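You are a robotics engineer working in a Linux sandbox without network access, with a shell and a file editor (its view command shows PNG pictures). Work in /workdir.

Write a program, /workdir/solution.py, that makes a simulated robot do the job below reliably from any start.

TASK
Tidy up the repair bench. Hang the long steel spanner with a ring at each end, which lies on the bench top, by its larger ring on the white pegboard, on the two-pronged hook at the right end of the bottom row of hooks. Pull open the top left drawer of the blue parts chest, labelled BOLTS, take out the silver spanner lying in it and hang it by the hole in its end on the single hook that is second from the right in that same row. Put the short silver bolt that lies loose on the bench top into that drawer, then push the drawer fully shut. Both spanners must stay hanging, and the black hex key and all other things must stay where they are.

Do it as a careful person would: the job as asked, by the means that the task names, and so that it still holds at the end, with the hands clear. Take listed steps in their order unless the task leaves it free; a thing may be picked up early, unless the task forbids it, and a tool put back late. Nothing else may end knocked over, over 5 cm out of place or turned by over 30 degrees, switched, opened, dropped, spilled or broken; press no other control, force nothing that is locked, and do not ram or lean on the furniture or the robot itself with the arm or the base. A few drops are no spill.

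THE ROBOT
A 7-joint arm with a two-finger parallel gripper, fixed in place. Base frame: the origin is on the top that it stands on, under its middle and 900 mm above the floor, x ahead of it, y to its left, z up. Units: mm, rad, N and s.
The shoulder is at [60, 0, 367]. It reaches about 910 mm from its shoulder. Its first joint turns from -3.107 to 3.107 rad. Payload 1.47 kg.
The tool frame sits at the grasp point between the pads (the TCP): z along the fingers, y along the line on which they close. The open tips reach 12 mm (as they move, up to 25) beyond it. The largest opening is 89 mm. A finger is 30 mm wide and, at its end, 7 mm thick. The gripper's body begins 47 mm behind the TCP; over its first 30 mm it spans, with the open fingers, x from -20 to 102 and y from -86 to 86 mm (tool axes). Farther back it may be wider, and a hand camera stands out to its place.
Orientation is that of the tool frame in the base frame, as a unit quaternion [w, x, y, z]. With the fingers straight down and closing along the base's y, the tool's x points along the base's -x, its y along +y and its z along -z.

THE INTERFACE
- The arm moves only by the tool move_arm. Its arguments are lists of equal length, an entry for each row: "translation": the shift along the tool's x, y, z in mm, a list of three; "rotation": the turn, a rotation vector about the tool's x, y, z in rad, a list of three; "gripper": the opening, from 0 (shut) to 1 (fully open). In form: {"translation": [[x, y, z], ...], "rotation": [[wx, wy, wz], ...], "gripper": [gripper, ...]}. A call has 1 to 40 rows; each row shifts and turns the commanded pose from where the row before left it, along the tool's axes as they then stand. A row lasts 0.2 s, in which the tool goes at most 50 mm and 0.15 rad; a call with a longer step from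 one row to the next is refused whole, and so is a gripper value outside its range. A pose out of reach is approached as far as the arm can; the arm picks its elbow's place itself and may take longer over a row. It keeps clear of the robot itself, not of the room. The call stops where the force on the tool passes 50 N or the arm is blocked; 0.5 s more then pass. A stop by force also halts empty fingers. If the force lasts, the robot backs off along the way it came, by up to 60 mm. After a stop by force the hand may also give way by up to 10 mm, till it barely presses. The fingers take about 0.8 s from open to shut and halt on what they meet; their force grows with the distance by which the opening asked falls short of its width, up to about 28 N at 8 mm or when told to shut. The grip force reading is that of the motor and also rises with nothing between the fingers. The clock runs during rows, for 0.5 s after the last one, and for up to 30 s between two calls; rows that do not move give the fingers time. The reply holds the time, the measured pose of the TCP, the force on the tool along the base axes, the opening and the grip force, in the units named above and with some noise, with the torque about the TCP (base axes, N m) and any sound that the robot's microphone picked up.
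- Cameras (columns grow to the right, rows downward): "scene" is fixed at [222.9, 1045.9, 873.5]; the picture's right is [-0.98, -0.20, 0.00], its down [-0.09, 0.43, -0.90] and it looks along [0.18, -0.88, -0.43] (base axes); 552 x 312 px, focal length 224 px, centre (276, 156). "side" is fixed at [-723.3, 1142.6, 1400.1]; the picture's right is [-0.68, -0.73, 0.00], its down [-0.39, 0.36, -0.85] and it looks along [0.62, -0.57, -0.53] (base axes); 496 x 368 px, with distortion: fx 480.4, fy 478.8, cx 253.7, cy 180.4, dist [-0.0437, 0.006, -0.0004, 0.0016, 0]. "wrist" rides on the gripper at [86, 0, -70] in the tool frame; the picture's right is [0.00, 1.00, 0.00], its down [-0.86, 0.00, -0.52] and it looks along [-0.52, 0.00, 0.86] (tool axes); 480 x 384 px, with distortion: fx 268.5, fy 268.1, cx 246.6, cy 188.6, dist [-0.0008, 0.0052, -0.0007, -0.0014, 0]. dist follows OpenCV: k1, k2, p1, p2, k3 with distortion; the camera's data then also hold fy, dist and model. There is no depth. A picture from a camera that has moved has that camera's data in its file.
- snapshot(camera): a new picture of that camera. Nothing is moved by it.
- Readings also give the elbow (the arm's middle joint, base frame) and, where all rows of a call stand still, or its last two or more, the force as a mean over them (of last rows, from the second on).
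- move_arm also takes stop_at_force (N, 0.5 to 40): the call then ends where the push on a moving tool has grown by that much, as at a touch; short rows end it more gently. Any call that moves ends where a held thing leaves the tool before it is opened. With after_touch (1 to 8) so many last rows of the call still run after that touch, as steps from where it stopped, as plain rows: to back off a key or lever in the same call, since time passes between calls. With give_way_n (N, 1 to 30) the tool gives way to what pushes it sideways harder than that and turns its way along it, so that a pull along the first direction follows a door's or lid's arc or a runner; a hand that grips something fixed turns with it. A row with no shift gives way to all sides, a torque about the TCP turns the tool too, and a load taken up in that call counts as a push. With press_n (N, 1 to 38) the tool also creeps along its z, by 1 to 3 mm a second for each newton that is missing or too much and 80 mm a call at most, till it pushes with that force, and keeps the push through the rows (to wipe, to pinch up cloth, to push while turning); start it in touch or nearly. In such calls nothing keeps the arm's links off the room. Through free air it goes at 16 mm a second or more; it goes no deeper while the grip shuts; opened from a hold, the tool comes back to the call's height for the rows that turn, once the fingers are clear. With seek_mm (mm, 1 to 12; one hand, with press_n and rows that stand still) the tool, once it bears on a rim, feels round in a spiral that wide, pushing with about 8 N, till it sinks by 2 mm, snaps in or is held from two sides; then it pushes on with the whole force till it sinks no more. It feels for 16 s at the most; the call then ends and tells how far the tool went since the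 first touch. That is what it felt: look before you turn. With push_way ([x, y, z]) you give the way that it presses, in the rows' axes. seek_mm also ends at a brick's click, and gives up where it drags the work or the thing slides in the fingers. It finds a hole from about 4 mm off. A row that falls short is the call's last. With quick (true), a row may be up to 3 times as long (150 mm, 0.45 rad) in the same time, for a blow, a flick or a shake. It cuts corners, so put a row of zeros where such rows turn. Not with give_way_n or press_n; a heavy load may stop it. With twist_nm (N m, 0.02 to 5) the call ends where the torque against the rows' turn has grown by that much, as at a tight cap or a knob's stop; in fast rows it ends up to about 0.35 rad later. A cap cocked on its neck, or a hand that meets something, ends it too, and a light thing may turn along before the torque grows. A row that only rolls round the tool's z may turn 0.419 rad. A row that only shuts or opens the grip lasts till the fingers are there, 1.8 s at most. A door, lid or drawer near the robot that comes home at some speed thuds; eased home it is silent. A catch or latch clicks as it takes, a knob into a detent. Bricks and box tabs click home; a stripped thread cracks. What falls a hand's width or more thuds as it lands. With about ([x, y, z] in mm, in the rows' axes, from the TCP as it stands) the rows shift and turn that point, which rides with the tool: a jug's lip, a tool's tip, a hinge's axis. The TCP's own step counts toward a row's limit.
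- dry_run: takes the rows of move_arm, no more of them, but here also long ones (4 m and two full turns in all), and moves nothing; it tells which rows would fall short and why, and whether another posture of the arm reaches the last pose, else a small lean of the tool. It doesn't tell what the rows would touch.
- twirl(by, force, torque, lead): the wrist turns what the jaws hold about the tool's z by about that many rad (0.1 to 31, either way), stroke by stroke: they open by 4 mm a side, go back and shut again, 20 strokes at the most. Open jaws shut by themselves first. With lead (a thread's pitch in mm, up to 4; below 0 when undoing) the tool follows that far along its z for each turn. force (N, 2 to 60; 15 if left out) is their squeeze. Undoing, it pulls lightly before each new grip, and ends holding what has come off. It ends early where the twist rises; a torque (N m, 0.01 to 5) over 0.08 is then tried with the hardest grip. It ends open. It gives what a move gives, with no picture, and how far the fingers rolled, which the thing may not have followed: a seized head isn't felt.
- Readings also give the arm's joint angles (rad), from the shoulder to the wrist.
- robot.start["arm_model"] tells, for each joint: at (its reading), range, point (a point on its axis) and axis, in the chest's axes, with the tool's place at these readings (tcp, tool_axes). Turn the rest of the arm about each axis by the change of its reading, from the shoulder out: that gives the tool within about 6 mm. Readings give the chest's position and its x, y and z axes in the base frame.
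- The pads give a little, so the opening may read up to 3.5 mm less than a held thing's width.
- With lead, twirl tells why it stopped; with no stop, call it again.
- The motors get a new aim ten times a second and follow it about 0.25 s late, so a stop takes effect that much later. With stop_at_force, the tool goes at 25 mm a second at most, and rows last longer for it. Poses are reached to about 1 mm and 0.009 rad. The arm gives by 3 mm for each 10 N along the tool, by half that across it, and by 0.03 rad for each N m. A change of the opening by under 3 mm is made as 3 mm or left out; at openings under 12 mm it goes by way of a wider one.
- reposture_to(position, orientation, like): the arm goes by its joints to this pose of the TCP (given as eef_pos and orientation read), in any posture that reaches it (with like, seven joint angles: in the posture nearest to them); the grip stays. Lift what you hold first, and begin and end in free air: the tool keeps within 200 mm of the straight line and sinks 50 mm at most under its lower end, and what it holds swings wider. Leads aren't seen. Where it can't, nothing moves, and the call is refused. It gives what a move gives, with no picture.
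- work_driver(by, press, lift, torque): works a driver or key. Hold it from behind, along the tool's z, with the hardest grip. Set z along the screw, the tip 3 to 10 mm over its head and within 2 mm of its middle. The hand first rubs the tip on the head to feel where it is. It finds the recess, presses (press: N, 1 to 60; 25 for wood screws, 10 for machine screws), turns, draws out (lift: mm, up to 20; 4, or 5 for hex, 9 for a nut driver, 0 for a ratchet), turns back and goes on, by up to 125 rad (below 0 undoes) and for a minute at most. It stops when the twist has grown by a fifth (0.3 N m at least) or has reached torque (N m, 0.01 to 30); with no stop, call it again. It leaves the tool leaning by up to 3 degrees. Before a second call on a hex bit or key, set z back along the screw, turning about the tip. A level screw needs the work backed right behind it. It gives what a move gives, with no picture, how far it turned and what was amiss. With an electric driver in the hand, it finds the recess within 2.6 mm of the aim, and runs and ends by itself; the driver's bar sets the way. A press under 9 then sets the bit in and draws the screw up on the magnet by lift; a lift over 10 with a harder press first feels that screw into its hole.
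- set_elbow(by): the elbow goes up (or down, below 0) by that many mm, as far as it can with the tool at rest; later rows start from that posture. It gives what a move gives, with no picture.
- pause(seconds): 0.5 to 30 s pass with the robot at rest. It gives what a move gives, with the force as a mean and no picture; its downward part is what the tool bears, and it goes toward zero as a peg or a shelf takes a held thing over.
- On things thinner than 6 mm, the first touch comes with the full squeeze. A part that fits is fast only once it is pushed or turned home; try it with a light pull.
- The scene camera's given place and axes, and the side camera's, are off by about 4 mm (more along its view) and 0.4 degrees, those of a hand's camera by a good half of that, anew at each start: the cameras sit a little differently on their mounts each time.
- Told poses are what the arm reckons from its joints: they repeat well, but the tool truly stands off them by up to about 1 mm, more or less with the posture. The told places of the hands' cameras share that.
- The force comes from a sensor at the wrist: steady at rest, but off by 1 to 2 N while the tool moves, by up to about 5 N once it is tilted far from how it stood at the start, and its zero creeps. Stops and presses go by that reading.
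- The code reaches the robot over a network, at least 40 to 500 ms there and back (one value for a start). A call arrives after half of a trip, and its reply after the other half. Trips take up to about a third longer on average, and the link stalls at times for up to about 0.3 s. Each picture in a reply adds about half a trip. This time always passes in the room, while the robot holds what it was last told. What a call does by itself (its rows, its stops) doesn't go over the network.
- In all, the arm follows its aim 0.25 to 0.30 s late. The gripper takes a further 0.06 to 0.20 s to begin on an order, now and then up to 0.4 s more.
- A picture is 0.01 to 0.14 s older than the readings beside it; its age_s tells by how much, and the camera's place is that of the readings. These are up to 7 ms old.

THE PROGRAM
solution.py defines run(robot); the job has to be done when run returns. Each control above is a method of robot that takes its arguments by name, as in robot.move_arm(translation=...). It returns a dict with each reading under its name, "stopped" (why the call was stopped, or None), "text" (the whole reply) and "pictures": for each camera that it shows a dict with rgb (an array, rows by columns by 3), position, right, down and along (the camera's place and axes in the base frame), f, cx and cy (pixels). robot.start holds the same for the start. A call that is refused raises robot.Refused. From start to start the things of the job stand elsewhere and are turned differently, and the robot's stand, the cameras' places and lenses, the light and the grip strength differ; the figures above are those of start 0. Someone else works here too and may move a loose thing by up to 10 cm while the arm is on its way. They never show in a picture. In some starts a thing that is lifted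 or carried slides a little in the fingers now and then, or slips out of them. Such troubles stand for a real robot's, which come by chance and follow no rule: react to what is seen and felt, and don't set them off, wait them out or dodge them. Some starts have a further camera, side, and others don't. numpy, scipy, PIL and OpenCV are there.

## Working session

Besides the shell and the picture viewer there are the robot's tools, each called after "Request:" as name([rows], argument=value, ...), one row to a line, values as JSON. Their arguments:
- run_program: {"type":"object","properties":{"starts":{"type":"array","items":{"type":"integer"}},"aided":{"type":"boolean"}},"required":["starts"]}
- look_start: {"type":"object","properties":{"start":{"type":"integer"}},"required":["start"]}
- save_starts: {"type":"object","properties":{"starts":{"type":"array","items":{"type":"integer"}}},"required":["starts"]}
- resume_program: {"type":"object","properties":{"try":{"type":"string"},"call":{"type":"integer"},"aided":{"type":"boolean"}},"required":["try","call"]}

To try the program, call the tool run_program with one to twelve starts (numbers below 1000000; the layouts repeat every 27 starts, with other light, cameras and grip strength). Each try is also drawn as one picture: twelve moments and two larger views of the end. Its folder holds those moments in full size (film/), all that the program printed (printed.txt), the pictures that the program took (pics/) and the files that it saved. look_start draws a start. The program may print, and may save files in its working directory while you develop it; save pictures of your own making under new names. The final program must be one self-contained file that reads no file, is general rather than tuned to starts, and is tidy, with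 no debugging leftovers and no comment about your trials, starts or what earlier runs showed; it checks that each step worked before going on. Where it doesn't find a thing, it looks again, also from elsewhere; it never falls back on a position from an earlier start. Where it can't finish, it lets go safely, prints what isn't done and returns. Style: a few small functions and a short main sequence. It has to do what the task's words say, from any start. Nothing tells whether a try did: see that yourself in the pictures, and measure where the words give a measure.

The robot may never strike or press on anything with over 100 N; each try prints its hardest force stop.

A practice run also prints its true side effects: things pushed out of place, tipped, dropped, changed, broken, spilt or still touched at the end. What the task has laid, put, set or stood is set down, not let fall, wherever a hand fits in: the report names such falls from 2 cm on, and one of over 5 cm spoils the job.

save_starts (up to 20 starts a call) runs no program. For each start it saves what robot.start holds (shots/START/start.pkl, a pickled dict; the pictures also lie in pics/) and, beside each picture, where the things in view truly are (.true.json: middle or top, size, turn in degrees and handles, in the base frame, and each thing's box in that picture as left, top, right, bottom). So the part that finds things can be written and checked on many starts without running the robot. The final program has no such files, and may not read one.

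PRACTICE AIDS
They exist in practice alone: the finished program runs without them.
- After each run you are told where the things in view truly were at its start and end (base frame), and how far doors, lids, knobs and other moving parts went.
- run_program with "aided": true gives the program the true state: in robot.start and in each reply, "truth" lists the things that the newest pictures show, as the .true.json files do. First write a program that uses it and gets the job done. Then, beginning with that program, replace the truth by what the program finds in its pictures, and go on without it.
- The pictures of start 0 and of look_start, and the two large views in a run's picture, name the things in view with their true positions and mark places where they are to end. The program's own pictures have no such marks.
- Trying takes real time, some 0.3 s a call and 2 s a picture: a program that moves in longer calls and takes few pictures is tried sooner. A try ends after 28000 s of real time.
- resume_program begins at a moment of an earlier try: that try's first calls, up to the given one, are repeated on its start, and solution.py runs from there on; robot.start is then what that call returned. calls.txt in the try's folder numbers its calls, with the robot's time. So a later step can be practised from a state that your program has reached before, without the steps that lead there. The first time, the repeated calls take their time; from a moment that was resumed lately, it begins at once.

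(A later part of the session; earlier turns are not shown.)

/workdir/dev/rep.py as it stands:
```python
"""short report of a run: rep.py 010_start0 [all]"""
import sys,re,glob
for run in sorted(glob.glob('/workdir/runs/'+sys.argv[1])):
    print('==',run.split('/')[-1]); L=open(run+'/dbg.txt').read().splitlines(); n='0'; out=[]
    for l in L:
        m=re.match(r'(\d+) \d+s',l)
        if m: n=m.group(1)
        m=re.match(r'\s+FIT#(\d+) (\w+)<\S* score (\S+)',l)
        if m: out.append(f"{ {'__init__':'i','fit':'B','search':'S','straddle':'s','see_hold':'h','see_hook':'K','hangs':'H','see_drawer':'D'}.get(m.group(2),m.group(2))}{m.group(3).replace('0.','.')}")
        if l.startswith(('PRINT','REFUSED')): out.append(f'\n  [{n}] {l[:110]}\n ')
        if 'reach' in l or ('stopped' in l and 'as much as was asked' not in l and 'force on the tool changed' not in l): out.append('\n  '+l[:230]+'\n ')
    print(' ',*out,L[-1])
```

Request:
run_program(starts=[0,1,3,4], aided=true)

```text
start 0: the program ran to its end; ended at 313 s after 125 calls; force stops 0; side effects: loose bolt tipped; picture: runs/011_start0/film.png
truly, at the start (base frame, mm): 19 mm ring spanner middle [339.0, 298.0, 3.0], turned -135.0 degrees; bottom right pegboard hook top [532.0, 8.0, 723.0], turned -135.0 degrees; bolts drawer middle [442.0, 4.0, 297.0], slid to 0.0 (shut 0.0, open 120.0); bottom third pegboard hook top [717.0, 182.0, 723.0], turned -135.0 degrees; axle bolt middle [369.0, 429.0, 9.0], turned 95.0 degrees; inner tube box middle [657.0, 121.0, 588.0], turned -135.0 degrees; 13 mm ring spanner middle [537.0, 3.0, 854.0], turned -135.0 degrees; nuts drawer middle [304.0, -134.0, 297.0], slid to 0.0 (shut 0.0, open 120.0); caps drawer middle [442.0, 4.0, 207.0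], slid to 0.0 (shut 0.0, open 120.0); 15 mm ring spanner middle [663.0, 129.0, 848.0], turned -135.0 degrees; brake pads box middle [742.0, 206.0, 558.0], turned -135.0 degrees; links drawer middle [304.0, -134.0, 207.0], slid to 0.0 (shut 0.0, open 120.0)
truly, at the end (base frame, mm): 19 mm ring spanner middle [524.0, 1.0, 633.0], turned 46.0 degrees; bottom right pegboard hook top [532.0, 8.0, 723.0], turned -135.0 degrees; bolts drawer middle [357.0, 88.0, 297.0], slid to 120.0 (shut 0.0, open 120.0); spanner middle [703.0, 195.0, 642.0], turned 152.0 degrees; bottom third pegboard hook top [717.0, 182.0, 723.0], turned -135.0 degrees; axle bolt middle [344.0, 109.0, 288.0], turned -11.0 degrees; bolts drawer top [343.0, 103.0, 278.0], turned -135.0 degrees; caps drawer middle [442.0, 4.0, 207.0], slid to 0.0 (shut 0.0, open 120.0); nuts drawer middle [304.0, -134.0, 297.0], slid to 0.0 (shut 0.0, open 120.0); inner tube box middle [657.0, 121.0, 588.0], turned -135.0 degrees; spokes drawer middle [442.0, 4.0, 117.0], slid to 0.0 (shut 0.0, open 120.0); links drawer middle [304.0, -134.0, 207.0], slid to 0.0 (shut 0.0, open 120.0); brake pads box middle [742.0, 206.0, 558.0], turned -135.0 degrees; pads drawer middle [304.0, -134.0, 117.0], slid to 0.0 (shut 0.0, open 120.0); spacers drawer middle [442.0, 4.0, 28.0], slid to 0.0 (shut 0.0, open 120.0)
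truly, parts that move: bolts drawer slides from 0 (shut) to 120 (open) mm: 0 at the start, 0 to 120 on the way, 120 at the end; nuts drawer slides from 0 (shut) to 120 (open) mm: 0 at the start, 0 to 0 on the way, 0 at the end; caps drawer slides from 0 (shut) to 120 (open) mm: 0 at the start, 0 to 0 on the way, 0 at the end; links drawer slides from 0 (shut) to 120 (open) mm: 0 at the start, 0 to 0 on the way, 0 at the end; spokes drawer slides from 0 (shut) to 120 (open) mm: 0 at the start, 0 to 0 on the way, 0 at the end; spacers drawer slides from 0 (shut) to 120 (open) mm: 0 at the start, 0 to 0 on the way, 0 at the end; pads drawer slides from 0 (shut) to 120 (open) mm: 0 at the start, 0 to 0 on the way, 0 at the end; bearings drawer slides from 0 (shut) to 120 (open) mm: 0 at the start, 0 to 0 on the way, 0 at the end
Trouble: the arm found no way
Trouble: the arm found no way
Trouble: the arm found no way
Trouble: the arm found no way
Trouble: the arm found no way
Trouble: the arm found no way
Trouble: the arm found no way
Trouble: the arm found no way
Not done: shut the drawer

start 1: the program ran to its end; ended at 425 s after 146 calls; force stops 0; side effects: none; picture: runs/011_start1/film.png
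truly, at the start (base frame, mm): 19 mm ring spanner middle [300.0, 79.0, 3.0], turned 0.0 degrees; bottom right pegboard hook top [368.0, 421.0, 723.0], turned 0.0 degrees; bolts drawer middle [435.0, 360.0, 297.0], slid to 0.0 (shut 0.0, open 120.0); spanner middle [436.0, 335.0, 284.0], turned 0.0 degrees; bottom third pegboard hook top [114.0, 428.0, 723.0], turned 0.0 degrees; axle bolt middle [257.0, 264.0, 9.0], turned -26.0 degrees; inner tube box middle [200.0, 429.0, 588.0], turned 0.0 degrees
truly, at the end (base frame, mm): 19 mm ring spanner middle [356.0, 436.0, 632.0], turned 167.0 degrees; bottom right pegboard hook top [368.0, 421.0, 723.0], turned 0.0 degrees; bolts drawer middle [435.0, 360.0, 297.0], slid to 0.0 (shut 0.0, open 120.0); bottom third pegboard hook top [114.0, 428.0, 723.0], turned 0.0 degrees; axle bolt middle [257.0, 264.0, 9.0], turned -26.0 degrees; nuts drawer middle [630.0, 360.0, 297.0], slid to 0.0 (shut 0.0, open 120.0); inner tube box middle [200.0, 429.0, 588.0], turned 0.0 degrees; 13 mm ring spanner middle [368.0, 428.0, 854.0], turned 0.0 degrees; caps drawer middle [435.0, 360.0, 207.0], slid to 0.0 (shut 0.0, open 120.0); links drawer middle [630.0, 360.0, 207.0], slid to 0.0 (shut 0.0, open 120.0); brake pads box middle [80.0, 429.0, 558.0], turned 0.0 degrees; 15 mm ring spanner middle [190.0, 428.0, 848.0], turned 0.0 degrees; washers drawer middle [825.0, 360.0, 297.0], slid to 0.0 (shut 0.0, open 120.0)
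truly, parts that move: bolts drawer slides from 0 (shut) to 120 (open) mm: 0 at the start, 0 to 0 on the way, 0 at the end; caps drawer slides from 0 (shut) to 120 (open) mm: 0 at the start, 0 to 0 on the way, 0 at the end; spokes drawer slides from 0 (shut) to 120 (open) mm: 0 at the start, 0 to 0 on the way, 0 at the end; spacers drawer slides from 0 (shut) to 120 (open) mm: 0 at the start, 0 to 0 on the way, 0 at the end; links drawer slides from 0 (shut) to 120 (open) mm: 0 at the start, 0 to 0 on the way, 0 at the end; nuts drawer slides from 0 (shut) to 120 (open) mm: 0 at the start, 0 to 0 on the way, 0 at the end; pads drawer slides from 0 (shut) to 120 (open) mm: 0 at the start, 0 to 0 on the way, 0 at the end; bearings drawer slides from 0 (shut) to 120 (open) mm: 0 at the start, 0 to 0 on the way, 0 at the end
Trouble: the ring spanner slipped out of the fingers
Trouble: the ring spanner slipped out of the fingers
Trouble: the ring spanner slipped out of the fingers
Trouble: the ring spanner was not found
Trouble: the ring spanner was not found
Trouble: the ring spanner was not found
Trouble: the ring spanner was not found
Trouble: the ring spanner was not found
Not done: hang the ring spanner; open the drawer; hang the silver spanner; put the bolt into the drawer; shut the drawer

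start 3: the program ran to its end; ended at 912 s after 442 calls; force stops 1, the hardest at 50 N; side effects: pressed on wall east with the arm or base; picture: runs/011_start3/film.png
truly, at the start (base frame, mm): 19 mm ring spanner middle [450.0, -29.0, 3.0], turned 180.0 degrees; bottom right pegboard hook top [382.0, -371.0, 723.0], turned -180.0 degrees; bolts drawer middle [315.0, -310.0, 297.0], slid to 0.0 (shut 0.0, open 120.0); spanner middle [314.0, -285.0, 284.0], turned -180.0 degrees; bottom third pegboard hook top [636.0, -378.0, 723.0], turned -180.0 degrees; axle bolt middle [579.0, -10.0, 9.0], turned 108.0 degrees; bolts drawer top [315.0, -290.0, 278.0], turned -180.0 degrees
truly, at the end (base frame, mm): 19 mm ring spanner middle [371.0, -368.0, 633.0], turned 3.0 degrees; bottom right pegboard hook top [382.0, -371.0, 723.0], turned -180.0 degrees; bolts drawer middle [315.0, -195.0, 297.0], slid to 114.9 (shut 0.0, open 120.0); bottom third pegboard hook top [636.0, -378.0, 723.0], turned -180.0 degrees; axle bolt middle [579.0, -10.0, 9.0], turned 108.0 degrees; bolts drawer top [315.0, -175.0, 278.0], turned -180.0 degrees; caps drawer middle [315.0, -310.0, 207.0], slid to 0.0 (shut 0.0, open 120.0); hex key middle [620.0, -130.0, 3.0], turned -160.0 degrees; spokes drawer middle [315.0, -310.0, 117.0], slid to 0.0 (shut 0.0, open 120.0); spacers drawer middle [315.0, -310.0, 28.0], slid to 0.0 (shut 0.0, open 120.0); patches box middle [662.0, -327.0, 13.0], turned 168.0 degrees; inner tube box middle [550.0, -379.0, 588.0], turned -180.0 degrees; brake pads box middle [670.0, -379.0, 558.0], turned -180.0 degrees; brake pads box middle [758.0, -327.0, 30.0], turned -171.0 degrees; cross screwdriver middle [270.0, 70.0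, 15.0], turned -170.0 degrees; nuts drawer middle [120.0, -310.0, 297.0], slid to 0.0 (shut 0.0, open 120.0)
truly, parts that move: bolts drawer slides from 0 (shut) to 120 (open) mm: 0 at the start, 0 to 120 on the way, 114.9 at the end; caps drawer slides from 0 (shut) to 120 (open) mm: 0 at the start, 0 to 0 on the way, 0 at the end; spokes drawer slides from 0 (shut) to 120 (open) mm: 0 at the start, 0 to 0 on the way, 0 at the end; spacers drawer slides from 0 (shut) to 120 (open) mm: 0 at the start, 0 to 0 on the way, 0 at the end; pads drawer slides from 0 (shut) to 120 (open) mm: 0 at the start, 0 to 0 on the way, 0 at the end; links drawer slides from 0 (shut) to 120 (open) mm: 0 at the start, 0 to 0 on the way, 0 at the end; bearings drawer slides from 0 (shut) to 120 (open) mm: 0 at the start, 0 to 0 on the way, 0 at the end; nuts drawer slides from 0 (shut) to 120 (open) mm: 0 at the start, 0 to 0 on the way, 0 at the end
Trouble: the ring spanner does not show in the fingers as it should
Trouble: the ring spanner does not show in the fingers as it should
Trouble: the arm found no way
Trouble: the hand did not get where it should
Trouble: the hand did not get where it should
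Trouble: the silver spanner slipped out of the fingers
Trouble: the silver spanner could not be taken
Trouble: the silver spanner could not be taken
Trouble: the silver spanner could not be taken
Trouble: the silver spanner could not be taken
Not done: hang the silver spanner; put the bolt into the drawer; shut the drawer

start 4: the program ran to its end; ended at 248 s after 108 calls; force stops 0; side effects: loose bolt is still touched; picture: runs/011_start4/film.png
truly, at the start (base frame, mm): 19 mm ring spanner middle [268.0, -156.0, 3.0], turned -45.0 degrees; bottom right pegboard hook top [558.0, 37.0, 723.0], turned -45.0 degrees; bolts drawer middle [562.0, -53.0, 297.0], slid to 0.0 (shut 0.0, open 120.0); bottom third pegboard hook top [383.0, 222.0, 723.0], turned -45.0 degrees; axle bolt middle [149.0, -173.0, 9.0], turned 177.0 degrees; inner tube box middle [445.0, 162.0, 588.0], turned -45.0 degrees; brake pads box middle [360.0, 247.0, 558.0], turned -45.0 degrees; 13 mm ring spanner middle [563.0, 42.0, 854.0], turned -45.0 degrees; 15 mm ring spanner middle [437.0, 168.0, 848.0], turned -45.0 degrees; caps drawer middle [562.0, -53.0, 207.0], slid to 0.0 (shut 0.0, open 120.0); nuts drawer middle [700.0, -191.0, 297.0], slid to 0.0 (shut 0.0, open 120.0)
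truly, at the end (base frame, mm): 19 mm ring spanner middle [548.0, 43.0, 634.0], turned 137.0 degrees; bottom right pegboard hook top [558.0, 37.0, 723.0], turned -45.0 degrees; bolts drawer middle [477.0, -138.0, 297.0], slid to 120.0 (shut 0.0, open 120.0); spanner middle [374.0, 211.0, 641.0], turned -122.0 degrees; bottom third pegboard hook top [383.0, 222.0, 723.0], turned -45.0 degrees; axle bolt middle [178.0, -170.0, 138.0], turned 176.0 degrees; bolts drawer top [463.0, -152.0, 278.0], turned -45.0 degrees; hex key middle [219.0, 35.0, 3.0], turned -25.0 degrees; cross screwdriver middle [325.0, -354.0, 15.0], turned -35.0 degrees; spokes drawer middle [562.0, -53.0, 117.0], slid to 0.0 (shut 0.0, open 120.0); caps drawer middle [562.0, -53.0, 207.0], slid to 0.0 (shut 0.0, open 120.0); spacers drawer middle [562.0, -53.0, 28.0], slid to 0.0 (shut 0.0, open 120.0); patches box middle [329.0, 205.0, 13.0], turned -57.0 degrees
truly, parts that move: bolts drawer slides from 0 (shut) to 120 (open) mm: 0 at the start, 0 to 120 on the way, 120 at the end; caps drawer slides from 0 (shut) to 120 (open) mm: 0 at the start, 0 to 0 on the way, 0 at the end; nuts drawer slides from 0 (shut) to 120 (open) mm: 0 at the start, 0 to 0 on the way, 0 at the end; spokes drawer slides from 0 (shut) to 120 (open) mm: 0 at the start, 0 to 0 on the way, 0 at the end; spacers drawer slides from 0 (shut) to 120 (open) mm: 0 at the start, 0 to 0 on the way, 0 at the end; links drawer slides from 0 (shut) to 120 (open) mm: 0 at the start, 0 to 0 on the way, 0 at the end; pads drawer slides from 0 (shut) to 120 (open) mm: 0 at the start, 0 to 0 on the way, 0 at the end; bearings drawer slides from 0 (shut) to 120 (open) mm: 0 at the start, 0 to 0 on the way, 0 at the end
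Trouble: the silver spanner caught on the hook
Trouble: the arm found no way
Trouble: the arm found no way
Trouble: the arm found no way
Trouble: the arm found no way
Trouble: the arm found no way
Trouble: the arm found no way
Trouble: the arm found no way
Trouble: the arm found no way
Not done: put the bolt into the drawer; shut the drawer
```

```bash
cd /workdir && python dev/rep.py '011_start[014]' | cut -c1-700
```

```text
== 011_start0
  i1.48 B.46 B.37 S.64 S.62 s.65 s.65 s.67 h1.08 h1.02 K.46 h1.00 K.44 H.96 D.81 D.60 D.56 S.82 S.47 s.74 s.44 s.54 S1.00 S.56 s.94 s.58 s.88 h.63 h.67 K.64 h.95 K.45 H.55 S.76 S.56 s.73 s.46 s.02 S.76 S.51 s.75 s.49 s.50 S.65 S.51 
  [124] PRINT Trouble: the arm found no way
  
  [124] PRINT Trouble: the arm found no way
  
  [124] PRINT Trouble: the arm found no way
  
  [124] PRINT Trouble: the arm found no way
  
  [124] PRINT Trouble: the arm found no way
  
  [124] PRINT Trouble: the arm found no way
  
  [124] PRINT Trouble: the arm found no way
  
  [124] PRINT Trouble: the arm found no way
  
  [124] PRINT Not done: shut the drawer
  cpu 39.618162703
== 011_start1
  i1.47 B.58 B.47 S.69 S.63 s.68 s.64 s.71 
  22 52s move<back_out 8 [ -31.4 -231.6   93.1] F [-0.2 -0.2 -0.5] op 0.0 18.6  stopped in row 4: the held thing left the tool; the commanded pose is now t
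  
  [22] PRINT Trouble: the ring spanner slipped out of the fingers
  S.69 S.65 s.68 s.66 s.03 S.57 S.58 s.72 s.66 s.67 
  47 110s move<back_out 8 [  59.7 -211.8  102.8] F [ 0.1 -0.3  0.2] op 0.0 19.1  stopped in row 5: the held thing left the tool; the commanded pose is now t
  
  [47] PRINT Trouble: the ring spanner slipped out of the fingers
  S.60 S.58 s.72 s.68 s.66 
  [64] REFUSED reposture_to it found no way there; nothing moved [2.32, -1.7, -0.84, 2.21, -1.02, 0.66, 0.36]
  h.98 h1.15 K.57 h.90 K.54 
  71 170s move<hang 40 [ -4.7  64.7 698.4] F [0.1 0.1 0.1] op 0.0 18.4  stopped in row 21: the held thing left the tool; the commanded pose is now 
  
  [71] PRINT Trouble: the ring spanner slipped out of the fingers
  S.18 S.18 S.14 S.14 S.18 S.16 S.15 S.16 
  [88] PRINT Trouble: the ring spanner was not found
  S.18 S.18 S.13 S.14 S.18 S.16 S.14 S.17 
  [102] PRINT Trouble: the ring spanner was not found
  S.17 S.18 S.12 S.13 S.19 S.19 S.15 S.15 
  [116] PRINT Trouble: the ring spanner was not found
  S.18 S.18 S.12 S.14 S.20 S.19 S.16 S.16 
  [130] PRINT Trouble: the ring spanner was not found
  S.18 S.18 S.13 S.14 S.20 S.19 S.16 S.15 
  [144] PRINT Trouble: the ring spanner was not found
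  
  [144] PRINT Not done: hang the ring spanner; open the drawer; hang the silver spanner; put the bolt into the drawer;
  cpu 187.99695893
== 011_start4
  i1.42 B.58 B.47 S.65 S.62 s.73 s.70 s.71 
  [23] REFUSED reposture_to it found no way there; nothing moved [1.42, -1.68, -0.85, 2.19, -0.82, 0.68, 0.2]
  h1.15 h1.21 K.56 h.89 K.53 H1.11 D.76 D.44 D.39 S1.00 S.63 s.98 s.59 s.88 
  [65] REFUSED reposture_to it found no way there; nothing moved [1.36, -1.59, -0.5, 2.38, -0.99, 0.77, 0.7]
  
  [66] REFUSED reposture_to it found no way there; nothing moved [1.52, -1.68, -0.46, 2.54, -1.23, 0.75, 0.51]
  h.85 h.98 K.70 h.88 K.54 
  [73] PRINT Trouble: the silver spanner caught on the hook
  h.86 h.95 K.71 h.89 K.58 H.68 S.51 S.54 S.51 S.52 s.56 s.44 s.53 
  [105] PRINT Trouble: the arm found no way
  
  [105] PRINT Trouble: the arm found no way
  
  [105] PRINT Trouble: the arm found no way
  
  [105] PRINT Trouble: the arm found no way
  
  [105] PRINT Trouble: the arm found no way
  
  [105] PRINT Trouble: the arm found no way
  
  [105] PRINT Trouble: the arm found no way
  
  [105] PRINT Trouble: the arm found no way
  
  [105] PRINT Not done: put the bolt into the drawer; shut the drawer
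  cpu 36.59541266
```

```bash
cd /workdir && grep -v "CAND\|FIT.*search" runs/011_start1/dbg.txt | cut -c1-190 | grep -v "axle bolt\|truth spanner" | sed -n 8,100p
```

```text
     truth 19 mm ring spanner [ -30.9 -198.8    3. ] 0 90
6 21s follow<travel R [ -61.  -193.7  363.9] F [-0.1 -0.4  0.1] op 88.9 0.1 [1.0, -0.7, -0.5, 2.5, -0.2, 1.6, -1.8] 
7 23s follow<travel R [ -47.3 -230.   339.1] F [-0.  -0.2  0.2] op 88.9 0.1 [1.1, -0.8, -0.7, 2.5, -0.4, 1.6, -1.2] 
8 25s follow<travel R [ -37.4 -257.8  309.4] F [-0.2 -0.3  0.4] op 88.9 0.1 [1.1, -0.9, -0.8, 2.6, -0.5, 1.6, -0.6] 
9 27s follow<travel R [ -30.4 -275.5  277.1] F [-0.2 -0.1  0.2] op 88.9 0.0 [1.1, -1.0, -0.9, 2.7, -0.7, 1.5, 0.1] 
10 28s follow<travel R [ -26.8 -282.   243.1] F [-0.  -0.2  0.6] op 88.9 0.0 [1.1, -1.1, -1.0, 2.7, -0.8, 1.5, 0.7] 
11 30s follow<travel R [ -24.7 -276.8  210.5] F [-0.  -0.8  0.3] op 88.9 0.1 [1.2, -1.1, -1.1, 2.8, -1.0, 1.4, 1.3] 
12 32s follow<travel R [ -27.4 -259.9  180.2] F [ 0.1 -0.5  0.4] op 88.9 0.0 [1.2, -1.2, -1.2, 2.9, -1.1, 1.4, 2.0] 
13 34s follow<travel R [ -32.5 -233.4  155.2] F [-0.3 -0.3  0.2] op 88.9 0.0 [1.3, -1.3, -1.4, 2.9, -1.3, 1.4, 2.7] 
     truth 19 mm ring spanner [ -30.9 -198.8    3. ] 0 90
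   FIT#5 straddle<pick_up score 0.68 at [ -31.3 -278.     3. ] yaw -90.2 d [-1.3  1.9  0. ] [0.  0.  0.4]
   FIT#6 straddle<pick_up score 0.64 at [ -31.3 -119.8    3. ] yaw 90.2 d [ 0.5 -0.3  0. ] [0.  0.  0.8]
15 37s grip<straddle 1 [ -32.6 -233.5  155.2] F [-0.4 -0.3  0. ] op 32.0 0.1  
16 42s move<go 9 [ -31.5 -232.2   60.8] F [-0.3 -0.5 -0.1] op 32.0 0.1  
     truth 19 mm ring spanner [ -30.9 -198.8    3. ] 0 90
   FIT#7 straddle<pick_up score 0.71 at [ -30.9 -277.8    3. ] yaw -90.1 d [-0.2  0.4  0. ] [0.  0.  0.1]
18 45s move<touch 3 [ -31.1 -232.    32.6] F [-0.3 -0.4  0.2] op 32.0 0.1  
19 48s move<touch 18 [ -31.1 -231.8   24.8] F [-0.2 -0.4  0.1] op 32.0 0.0  stopped in row 11: the force on the tool changed by as much as was asked; t
20 49s move<straddle 2 [ -31.  -231.8   25.9] F [-0.3 -0.4 -0.1] op 32.0 0.1  
21 51s grip<pick_up 1 [ -31.  -231.8   25.8] F [-0.4 -0.5  0. ] op 12.1 23.9  
22 52s move<back_out 8 [ -31.4 -231.6   93.1] F [-0.2 -0.2 -0.5] op 0.0 18.6  stopped in row 4: the held thing left the tool; the commanded pose is now t
PRINT Trouble: the ring spanner slipped out of the fingers
23 55s follow<travel R [  -7.9 -184.7  234.8] F [-0.4 -0.4 -0.1] op 0.0 19.2 [1.7, -1.1, -1.1, 2.7, -1.1, 1.5, 2.6] 
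24 57s follow<travel R [-137.4 -125.1  384.8] F [-0.  -0.6 -0.1] op 0.0 18.9 [1.9, -1.0, -0.4, 2.5, -0.6, 1.8, 2.4] 
25 58s grip<look_at 1 [-137.5 -125.   384.9] F [-0.2 -0.4 -0.3] op 88.5 0.1  
     truth 19 mm ring spanner [ -31.9 -198.8    3. ] 0 90
27 66s follow<travel R [ -28.  -195.6  275. ] F [-0.5 -0.4  0.1] op 88.5 0.0 [1.6, -1.2, -0.9, 2.7, -0.9, 1.6, 2.5] 
28 68s follow<travel R [ -30.7 -213.4  155.8] F [-0.2 -0.3  0.3] op 88.5 0.1 [1.4, -1.5, -1.4, 2.9, -1.4, 1.5, 2.8] 
     truth 19 mm ring spanner [ -31.9 -198.8    3. ] 0 90
   FIT#10 straddle<pick_up score 0.68 at [ -31.9 -278.7    3. ] yaw -90.4 d [ 3.5 -1.7  0. ] [ 0.   0.  -0.4]
   FIT#11 straddle<pick_up score 0.66 at [ -31.7 -120.3    3. ] yaw 90.0 d [-4.1  1.5  0. ] [ 0.  0. -0.]
30 70s grip<straddle 1 [ -30.5 -213.2  156. ] F [-0.3 -0.7  0.2] op 31.6 0.0  
31 75s move<go 9 [ -31.1 -216.6   60.2] F [-0.1 -0.2  0.3] op 31.6 0.1  
     truth 19 mm ring spanner [  56.1 -195.2    3. ] 12 90
   FIT#12 straddle<pick_up score 0.03 at [ -31. -274.    3.] yaw -85.8 d [-4.6  0.9  0. ] [0.  0.  4.6]
33 78s move<back_out 6 [ -32.1 -216.2  155.8] F [-0.  -0.4  0. ] op 31.6 0.2  
34 81s follow<travel R [-138.1 -125.3  384.6] F [-0.7 -0.3 -0.2] op 31.6 0.0 [1.9, -1.0, -0.4, 2.5, -0.6, 1.9, 2.5] 
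35 83s grip<look_at 1 [-137.7 -125.4  384.6] F [-0.5 -0.3 -0.2] op 88.5 0.0  
     truth 19 mm ring spanner [  56.1 -195.2    3. ] 12 90
37 90s follow<travel R [   2.  -147.3  296.1] F [-0.9 -0.3  0.5] op 88.5 0.2 [1.8, -1.1, -0.9, 2.6, -0.9, 1.6, 2.4] 
38 92s follow<travel R [  60.1 -210.9  155. ] F [-0.2 -0.5 -0.2] op 88.5 0.0 [1.7, -1.3, -1.5, 2.6, -1.3, 1.3, 2.5] 
     truth 19 mm ring spanner [  56.1 -195.2    3. ] 12 90
   FIT#15 straddle<pick_up score 0.72 at [  72.6 -272.7    3. ] yaw -78.2 d [0.7 0.4 0. ] [0.  0.  1.3]
   FIT#16 straddle<pick_up score 0.66 at [  41.5 -114.2    3. ] yaw 101.5 d [1.9 1.2 0. ] [0. 0. 1.]
40 95s grip<straddle 1 [  60.3 -210.8  155.3] F [-0.3 -0.4  0.1] op 31.6 0.1  
41 100s move<go 9 [  60.3 -212.4   60.8] F [-0.5  0.   0.2] op 31.6 0.0  
     truth 19 mm ring spanner [  56.1 -195.2    3. ] 12 90
   FIT#17 straddle<pick_up score 0.67 at [  72.5 -271.8    3. ] yaw -78.3 d [-0.9  0.1  0. ] [ 0.  0. -0.]
43 103s move<touch 3 [  60.1 -211.2   32. ] F [-0.  -0.4  0.4] op 31.6 0.0  
44 106s move<touch 17 [  60.7 -211.    24.9] F [-0.3 -0.4  0.9] op 31.6 0.0  stopped in row 11: the force on the tool changed by as much as was asked; t
45 107s move<straddle 2 [  60.7 -210.9   26.1] F [-0.3 -0.2  0.1] op 31.6 0.0  
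46 109s grip<pick_up 1 [  60.7 -210.9   26. ] F [-0.1 -0.2  0.2] op 12.1 23.9  
47 110s move<back_out 8 [  59.7 -211.8  102.8] F [ 0.1 -0.3  0.2] op 0.0 19.1  stopped in row 5: the held thing left the tool; the commanded pose is now t
PRINT Trouble: the ring spanner slipped out of the fingers
48 113s follow<travel R [ -21.2 -139.   333.7] F [-0.5 -0.3 -0.3] op 0.0 19.2 [1.8, -1.1, -0.8, 2.5, -0.8, 1.7, 2.5] 
49 114s follow<travel R [-138.2 -124.8  384.1] F [-0.3 -0.3  0.4] op 0.0 19.1 [2.0, -1.0, -0.4, 2.5, -0.6, 1.9, 2.5] 
50 117s grip<look_at 1 [-137.8 -125.5  384.7] F [-0.5 -0.3  0. ] op 88.9 0.0  
     truth 19 mm ring spanner [  55.1 -194.2    3. ] 11 90
52 124s follow<travel R [   1.3 -148.9  293.8] F [-0.4 -0.2  0.2] op 88.9 0.1 [1.8, -1.1, -0.9, 2.6, -0.9, 1.6, 2.4] 
53 125s follow<travel R [  58.4 -213.2  155.5] F [-0.3  0.6  0.1] op 88.9 0.0 [1.7, -1.3, -1.5, 2.6, -1.3, 1.3, 2.5] 
     truth 19 mm ring spanner [  55.1 -194.2    3. ] 11 90
   FIT#20 straddle<pick_up score 0.72 at [  69.7 -272.7    3. ] yaw -79.4 d [-1.3 -0.3  0. ] [ 0.   0.  -0.4]
   FIT#21 straddle<pick_up score 0.68 at [  41.7 -114.     3. ] yaw 100.4 d [ 3.5 -2.4  0. ] [ 0.   0.  -0.5]
55 128s grip<straddle 1 [  58.4 -212.9  155.3] F [-0.1  0.4  0.1] op 32.4 0.0  
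56 133s move<go 9 [  58.7 -212.4   60.5] F [-0.3  0.2  0. ] op 32.4 0.1  
     truth 19 mm ring spanner [  55.1 -194.2    3. ] 11 90
   FIT#22 straddle<pick_up score 0.66 at [  69.6 -271.5    3. ] yaw -79.4 d [-1.2  0.1  0. ] [0.  0.  0.1]
58 136s move<touch 3 [  58.1 -210.1   32.8] F [-0.3  0.3  0.5] op 32.4 0.1  
59 139s move<touch 18 [  58.  -210.3   25. ] F [-0.3  0.2  0.6] op 32.4 0.1  stopped in row 11: the force on the tool changed by as much as was asked; t
60 140s move<straddle 2 [  58.1 -210.2   26.2] F [0.  0.2 0.3] op 32.4 0.1  
61 142s grip<pick_up 1 [  58.1 -210.2   26.1] F [0.2 0.3 0.2] op 12.1 24.1  
62 145s move<back_out 8 [  57.9 -211.9  155.5] F [-0.1  0.2 -0.8] op 12.1 24.0  
63 148s follow<travel R [ 151.5 -219.1  234.3] F [-0.1  0.  -0.6] op 12.1 24.1 [1.6, -1.4, -1.4, 2.4, -1.2, 1.3, 1.9] 
64 149s follow<travel R [ 229.8 -266.8  325.2] F [-0.3  0.2 -0.9] op 12.1 24.0 [1.6, -1.4, -1.3, 2.2, -1.1, 1.2, 1.3] 
REFUSED reposture_to it found no way there; nothing moved [2.32, -1.7, -0.84, 2.21, -1.02, 0.66, 0.36]
65 155s move<follow 24 [ 67.9  26.3 669.3] F [ 0.2  1.1 -1.5] op 12.1 23.9  
     truth 19 mm ring spanner [ 59.1  49.8 652. ] -180 29
   FIT#23 see_hold<aim_at_hook score 0.98 at [-1.7  0.6 21.8] yaw -0.1 d [-1.7 -0.6  0.8] [ 0.5 -1.3  0.1]
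67 158s move<go 8 [-39.2  26.9 730. ] F [ 0.3  1.1 -1.6] op 12.1 24.6  
     truth 19 mm ring spanner [-47.9  50.3 713. ] 180 28
   FIT#24 see_hold<aim_at_hook score 1.15 at [ 0.   0.4 20.9] yaw 0.0 d [0.  0.2 0.9] [-0.9  1.  -0.2]
   FIT#25 see_hook<aim_at_hook score 0.57 at [ 38.6 114.2 722.4] yaw 0.0 d [1.6 2.9 0. ] [0. 0. 0.]
69 164s move<go 15 [ -5.5  52.1 728.1] F [ 0.3  0.2 -0.8] op 12.1 24.1  
     truth 19 mm ring spanner [ -9.9  56.1 698. ] 154 48
   FIT#26 see_hold<aim_at_hook score 0.90 at [-0.  -0.5 21.6] yaw 0.6 d [-0.   0.9 -0.7] [-1.  -0.9 -0.6]
   FIT#27 see_hook<aim_at_hook score 0.54 at [ 38.6 114.6 722.4] yaw -0.1 d [0.  0.4 0. ] [ 0.   0.  -0.1]
71 170s move<hang 40 [ -4.7  64.7 698.4] F [0.1 0.1 0.1] op 0.0 18.4  stopped in row 21: the held thing left the tool; the commanded pose is now 
PRINT Trouble: the ring spanner slipped out of the fingers
72 179s move<back_out 40 [ -3.6  73.7 686.3] F [0.4 1.1 0.2] op 0.0 17.5  
73 188s move<back_out 40 [-34.5  24.2 728.6] F [ 0.3  0.8 -0.6] op 0.0 18.0  
74 191s follow<travel R [-148.5 -150.4  384.1] F [-0.3 -0.1  0.2] op 0.0 17.8 [1.6, -1.3, -0.1, 2.8, -0.5, 1.7, 1.5] 
75 192s grip<look_at 1 [-148.4 -150.1  384.3] F [-0.3  0.   0. ] op 88.9 0.0  
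     truth 19 mm ring spanner [ 26.5 158.  632. ] 167 1
```

```bash
cd /workdir && python dev/rep.py '011_start3' | tr -s '\n ' ' ' | cut -c1-2500; echo; grep -v "CAND\|FIT.*search\|truth" runs/011_start3/dbg.txt | cut -c1-170 | awk '/^(1[3-9]|[2-3][0-9]) /{p=1} p{print}' | grep -v "straddle\|touch" | head -32
```

```text
== 011_start3 i1.27 B.51 B.41 S.63 S.61 s.67 s.67 s.70 h1.00 h.13 [22] PRINT Trouble: the ring spanner does not show in the fingers as it should h.08 [24] PRINT Trouble: the ring spanner does not show in the fingers as it should S.91 S.81 s.91 s.80 s.78 h1.09 h1.00 K.62 h.84 K.55 H.99 D.74 D.44 D.43 S.80 S.49 s.71 s.42 s.53 S.94 S.52 [114] PRINT Trouble: the arm found no way S.91 S.50 s.94 s.54 122 266s move<go 8 [137.4 -84. 416. ] F [ 0.2 -0.1 0.1] op 26.0 0.0 stopped in row 2: the arm was blocked (upper arm on something outside); the [122] PRINT Trouble: the hand did not get where it should S.91 S.49 s.93 s.53 131 280s move<go 8 [137.2 -83.3 417.5] F [0.4 0.2 0.3] op 26.4 0.0 stopped in row 2: the arm was blocked (upper arm on something outside); the [131] PRINT Trouble: the hand did not get where it should 132 282s move<back_out 2 [138.1 -84.3 418.6] F [ 0.3 0.1 -0.1] op 26.4 0.1 stopped in row 2: the arm was blocked (upper arm on something outside); the S.91 S.50 s.94 s.53 s.84 146 309s move<back_out 11 [105.2 -44.5 322.2] F [ 0.4 0.1 -0.9] op 13.7 27.9 stopped in row 4: the arm was blocked (forearm on something outside); the c [148] PRINT Trouble: the silver spanner slipped out of the fingers S.91 S.58 s.88 s.61 s.23 S.92 S.59 s.87 s.60 s.23 S.93 S.61 s.88 s.59 s.22 S.95 S.61 s.88 s.60 s.24 S.94 S.60 s.59 s.86 S.92 S.59 S.28 S.29 S.20 S.19 S.07 S.05 S.92 S.61 s.62 s.89 S.93 S.60 S.28 S.27 S.21 S.18 S.07 S.05 S.91 S.60 S.29 S.27 S.02 S.05 S.01 S.05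 S.32 S.25 S.29 S.31 S.36 S.26 S.25 S.19 S.47 S.48 S.91 S.58 S.23 S.24 S.25 S.24 S.07 S.03 S.94 S.63 S.28 S.26 S.06 S.04 S.04 S.05 S.31 S.24 S.35 S.34 S.24 S.20 S.25 S.36 S.47 S.45 [222] PRINT Trouble: the silver spanner could not be taken S.94 S.61 s.87 s.60 s.22 S.93 S.61 s.88 s.60 s.23 S.93 S.59 s.87 s.60 s.23 S.93 S.59 s.87 s.60 s.24 S.92 S.59 s.61 s.88 S.93 S.60 s.62 s.89 S.93 S.59 S.29 S.28 S.24 S.24 S.08 S.06 S.90 S.61 S.29 S.28 S.02 S.05 S.02 S.05 S.33 S.25 S.29 S.30 S.36 S.33 S.25 S.20 S.47 S.48 S.94 S.61 S.14 S.23 S.20 S.20 S.07 S.03 S.90 S.60 S.27 S.26 S.04 S.01 S.04 S.01 S.32 S.25 S.29 S.30 S.36 S.34 S.25 S.19 S.46 S.46 [294] PRINT Trouble: the silver spanner could not be taken S.93 S.61 s.89 s.61 s.23 S.92 S.59 s.86 s.58 s.23 S.94 S.61 s.87 s.60 s.23 S.94 S.61 s.87 s.59 s.23 S.92 S.59 s.60 s.90 S.93 S.61 s.59 s.87 S.92 S.60 S.28 S.29 S.20 S.19 S.06 S.06 S.89 S.59 S.27 S.26 S.02 S.05 S.02 S.05 S.32 S.25 S.28 S.30 S.35 S.32 S.24 S.19 S.46 S.45 S.93 S.61 S.16 S.21 S.25 S.24 S.07 S.04 S.92 S.63 S.28 

15 38s grip<pick_up 1 [ -33.9 -217.1   26.1] F [-0.1  0.   0. ] op 12.0 28.1  
16 40s move<back_out 8 [ -33.  -217.3  155.4] F [ 0.1 -0.1 -1.2] op 12.0 28.1  
17 44s follow<travel R [-130.7  -98.2  369.5] F [ 0.2 -0.1 -1.6] op 12.0 28.7 [1.4, 1.0, -1.8, 2.1, 0.6, 0.9, -1.5] 
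18 45s follow<travel R [-104.4  -16.   498.9] F [ 0.1  0.5 -0.7] op 12.0 28.1 [1.3, 1.2, -2.0, 2.1, 0.6, 0.9, -0.9] 
19 47s follow<travel R [-73.6 -10.3 621.2] F [ 0.2 -0.1 -1.1] op 12.0 28.3 [1.3, 1.2, -2.1, 2.1, 0.1, 0.7, 0.1] 
20 49s follow<travel R [-23.6  26.4 693.9] F [-0.4 -0.3 -0.4] op 12.0 27.8 [1.1, 1.4, -2.2, 2.1, 0.3, 0.6, 0.6] 
   FIT#8 see_hold<aim_at_hook score 1.00 at [ 0.6  0.5 21. ] yaw -0.7 d [ 0.6 -0.5  1.6] [-2.9 -0.6  0.7]
22 51s move<go 8 [ 98.6  28.  692.3] F [-0.2 -0.2 -0.7] op 12.0 27.5  
   FIT#9 see_hold<aim_at_hook score 0.13 at [-2.4  2.3 17.7] yaw -3.5 d [-2.4 -1.9  3.2] [3.  8.1 3. ]
PRINT Trouble: the ring spanner does not show in the fingers as it should
24 55s follow<travel R [-22.   27.7 693.5] F [-0.1 -0.3 -0.6] op 12.0 27.7 [1.1, 1.4, -2.2, 2.1, 0.4, 0.5, 0.6] 
   FIT#10 see_hold<aim_at_hook score 0.08 at [ 0.4  2.1 19.9] yaw 1.7 d [ 0.4 -1.7  0.9] [ 0.9 -8.3 -2.8]
PRINT Trouble: the ring spanner does not show in the fingers as it should
26 58s follow<travel R [ 80.6   6.2 711.4] F [-0.3 -0.1 -1.1] op 12.0 27.7 [1.2, 1.3, -2.4, 2.1, -0.0, 0.9, 0.9] 
27 60s follow<travel R [165.3   7.8 687.3] F [-0.3 -0.3 -0.9] op 12.0 27.7 [1.1, 1.3, -2.5, 2.1, 0.0, 1.2, 1.0] 
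28 62s follow<travel R [188.3  53.6 510.8] F [ 0.4  0.4 -1.3] op 12.0 27.3 [0.9, 0.8, -2.4, 1.9, 0.5, 1.8, 1.6] 
31 70s grip<release 1 [186.7  60.  386.4] F [0.  0.6 1.1] op 24.3 0.0  
32 73s move<back_out 8 [188.2  51.9 511.2] F [-0.1  0.3 -0.1] op 24.3 0.1  
33 75s follow<travel R [156.3 -23.2 545.3] F [ 0.   0.1 -0.1] op 24.3 0.2 [0.9, 0.8, -2.4, 1.8, 0.4, 2.1, 1.5] 
34 76s follow<travel R [-138.5 -175.1  384.5] F [ 0.1 -0.  -0.2] op 24.3 0.2 [1.0, 1.1, -1.8, 1.5, 0.8, 1.9, 1.7] 
35 78s grip<look_at 1 [-138.6 -175.2  384.1] F [ 0.   0.1 -0.1] op 88.7 0.0  
37 84s follow<travel R [ -88.3 -288.3  284.3] F [-0.3  0.   0.1] op 88.7 0.0 [1.4, 1.3, -1.7, 1.8, 0.9, 1.7, 1.8] 
39 91s follow<travel R [-88.7 -99.1 284.4] F [ 0.   0.1 -0.1] op 88.7 0.1 [1.0, 1.2, -1.7, 1.9, 0.8, 1.5, 1.5] 
41 98s follow<travel R [-229.5 -108.3  252.8] F [-0.  -0.2 -0.1] op 88.7 0.1 [0.6, 1.0, -1.2, 1.4, 0.7, 1.4, 0.5] 
42 100s follow<travel R [-365.  -130.4  384.1] F [ 0.1  0.5 -0.1] op 88.7 0.0 [0.3, 0.8, -0.8, 1.0, 0.7, 1.2, -0.4] 
44 107s follow<travel R [-68.1 -62.3 433.6] F [0.  0.3 0. ] op 88.7 0.1 [0.3, -0.1, -0.7, 1.8, 0.2, 1.4, -1.4] 
45 109s follow<travel R [ 192.7 -143.7  324.4] F [ 0.2 -0.1 -0.2] op 88.7 0.1 [0.3, -1.0, -0.7, 2.6, -0.3, 1.6, -2.4] 
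47 114s follow<travel R [ 172.6 -109.   375.5] F [0.1 0.1 0. ] op 88.7 0.1 [0.2, -0.9, -0.7, 2.4, -0.3, 1.7, -2.0] 
48 116s follow<travel R [162.5 -27.  467.4] F [0.4 0.4 0.1] op 88.7 0.1 [0.2, -0.9, -0.7, 2.2, -0.3, 1.7, -1.3] 
49 118s follow<travel R [193.   49.3 562.9] F [0.3 0.1 0. ] op 88.7 0.1 [0.0, -0.9, -0.6, 1.9, -0.3, 1.7, -0.6] 
51 125s follow<travel R [ 139.6 -151.1  529.8] F [ 0.1 -0.  -0.2] op 88.7 0.1 [-0.5, -0.4, 0.3, 1.8, -0.1, 2.1, 0.4] 
52 126s follow<travel R [144.3 -65.8 516.9] F [ 0.1 -0.1 -0.2] op 88.7 0.1 [-1.3, -0.5, 0.4, 1.9, 0.2, 1.9, 1.0] 
```

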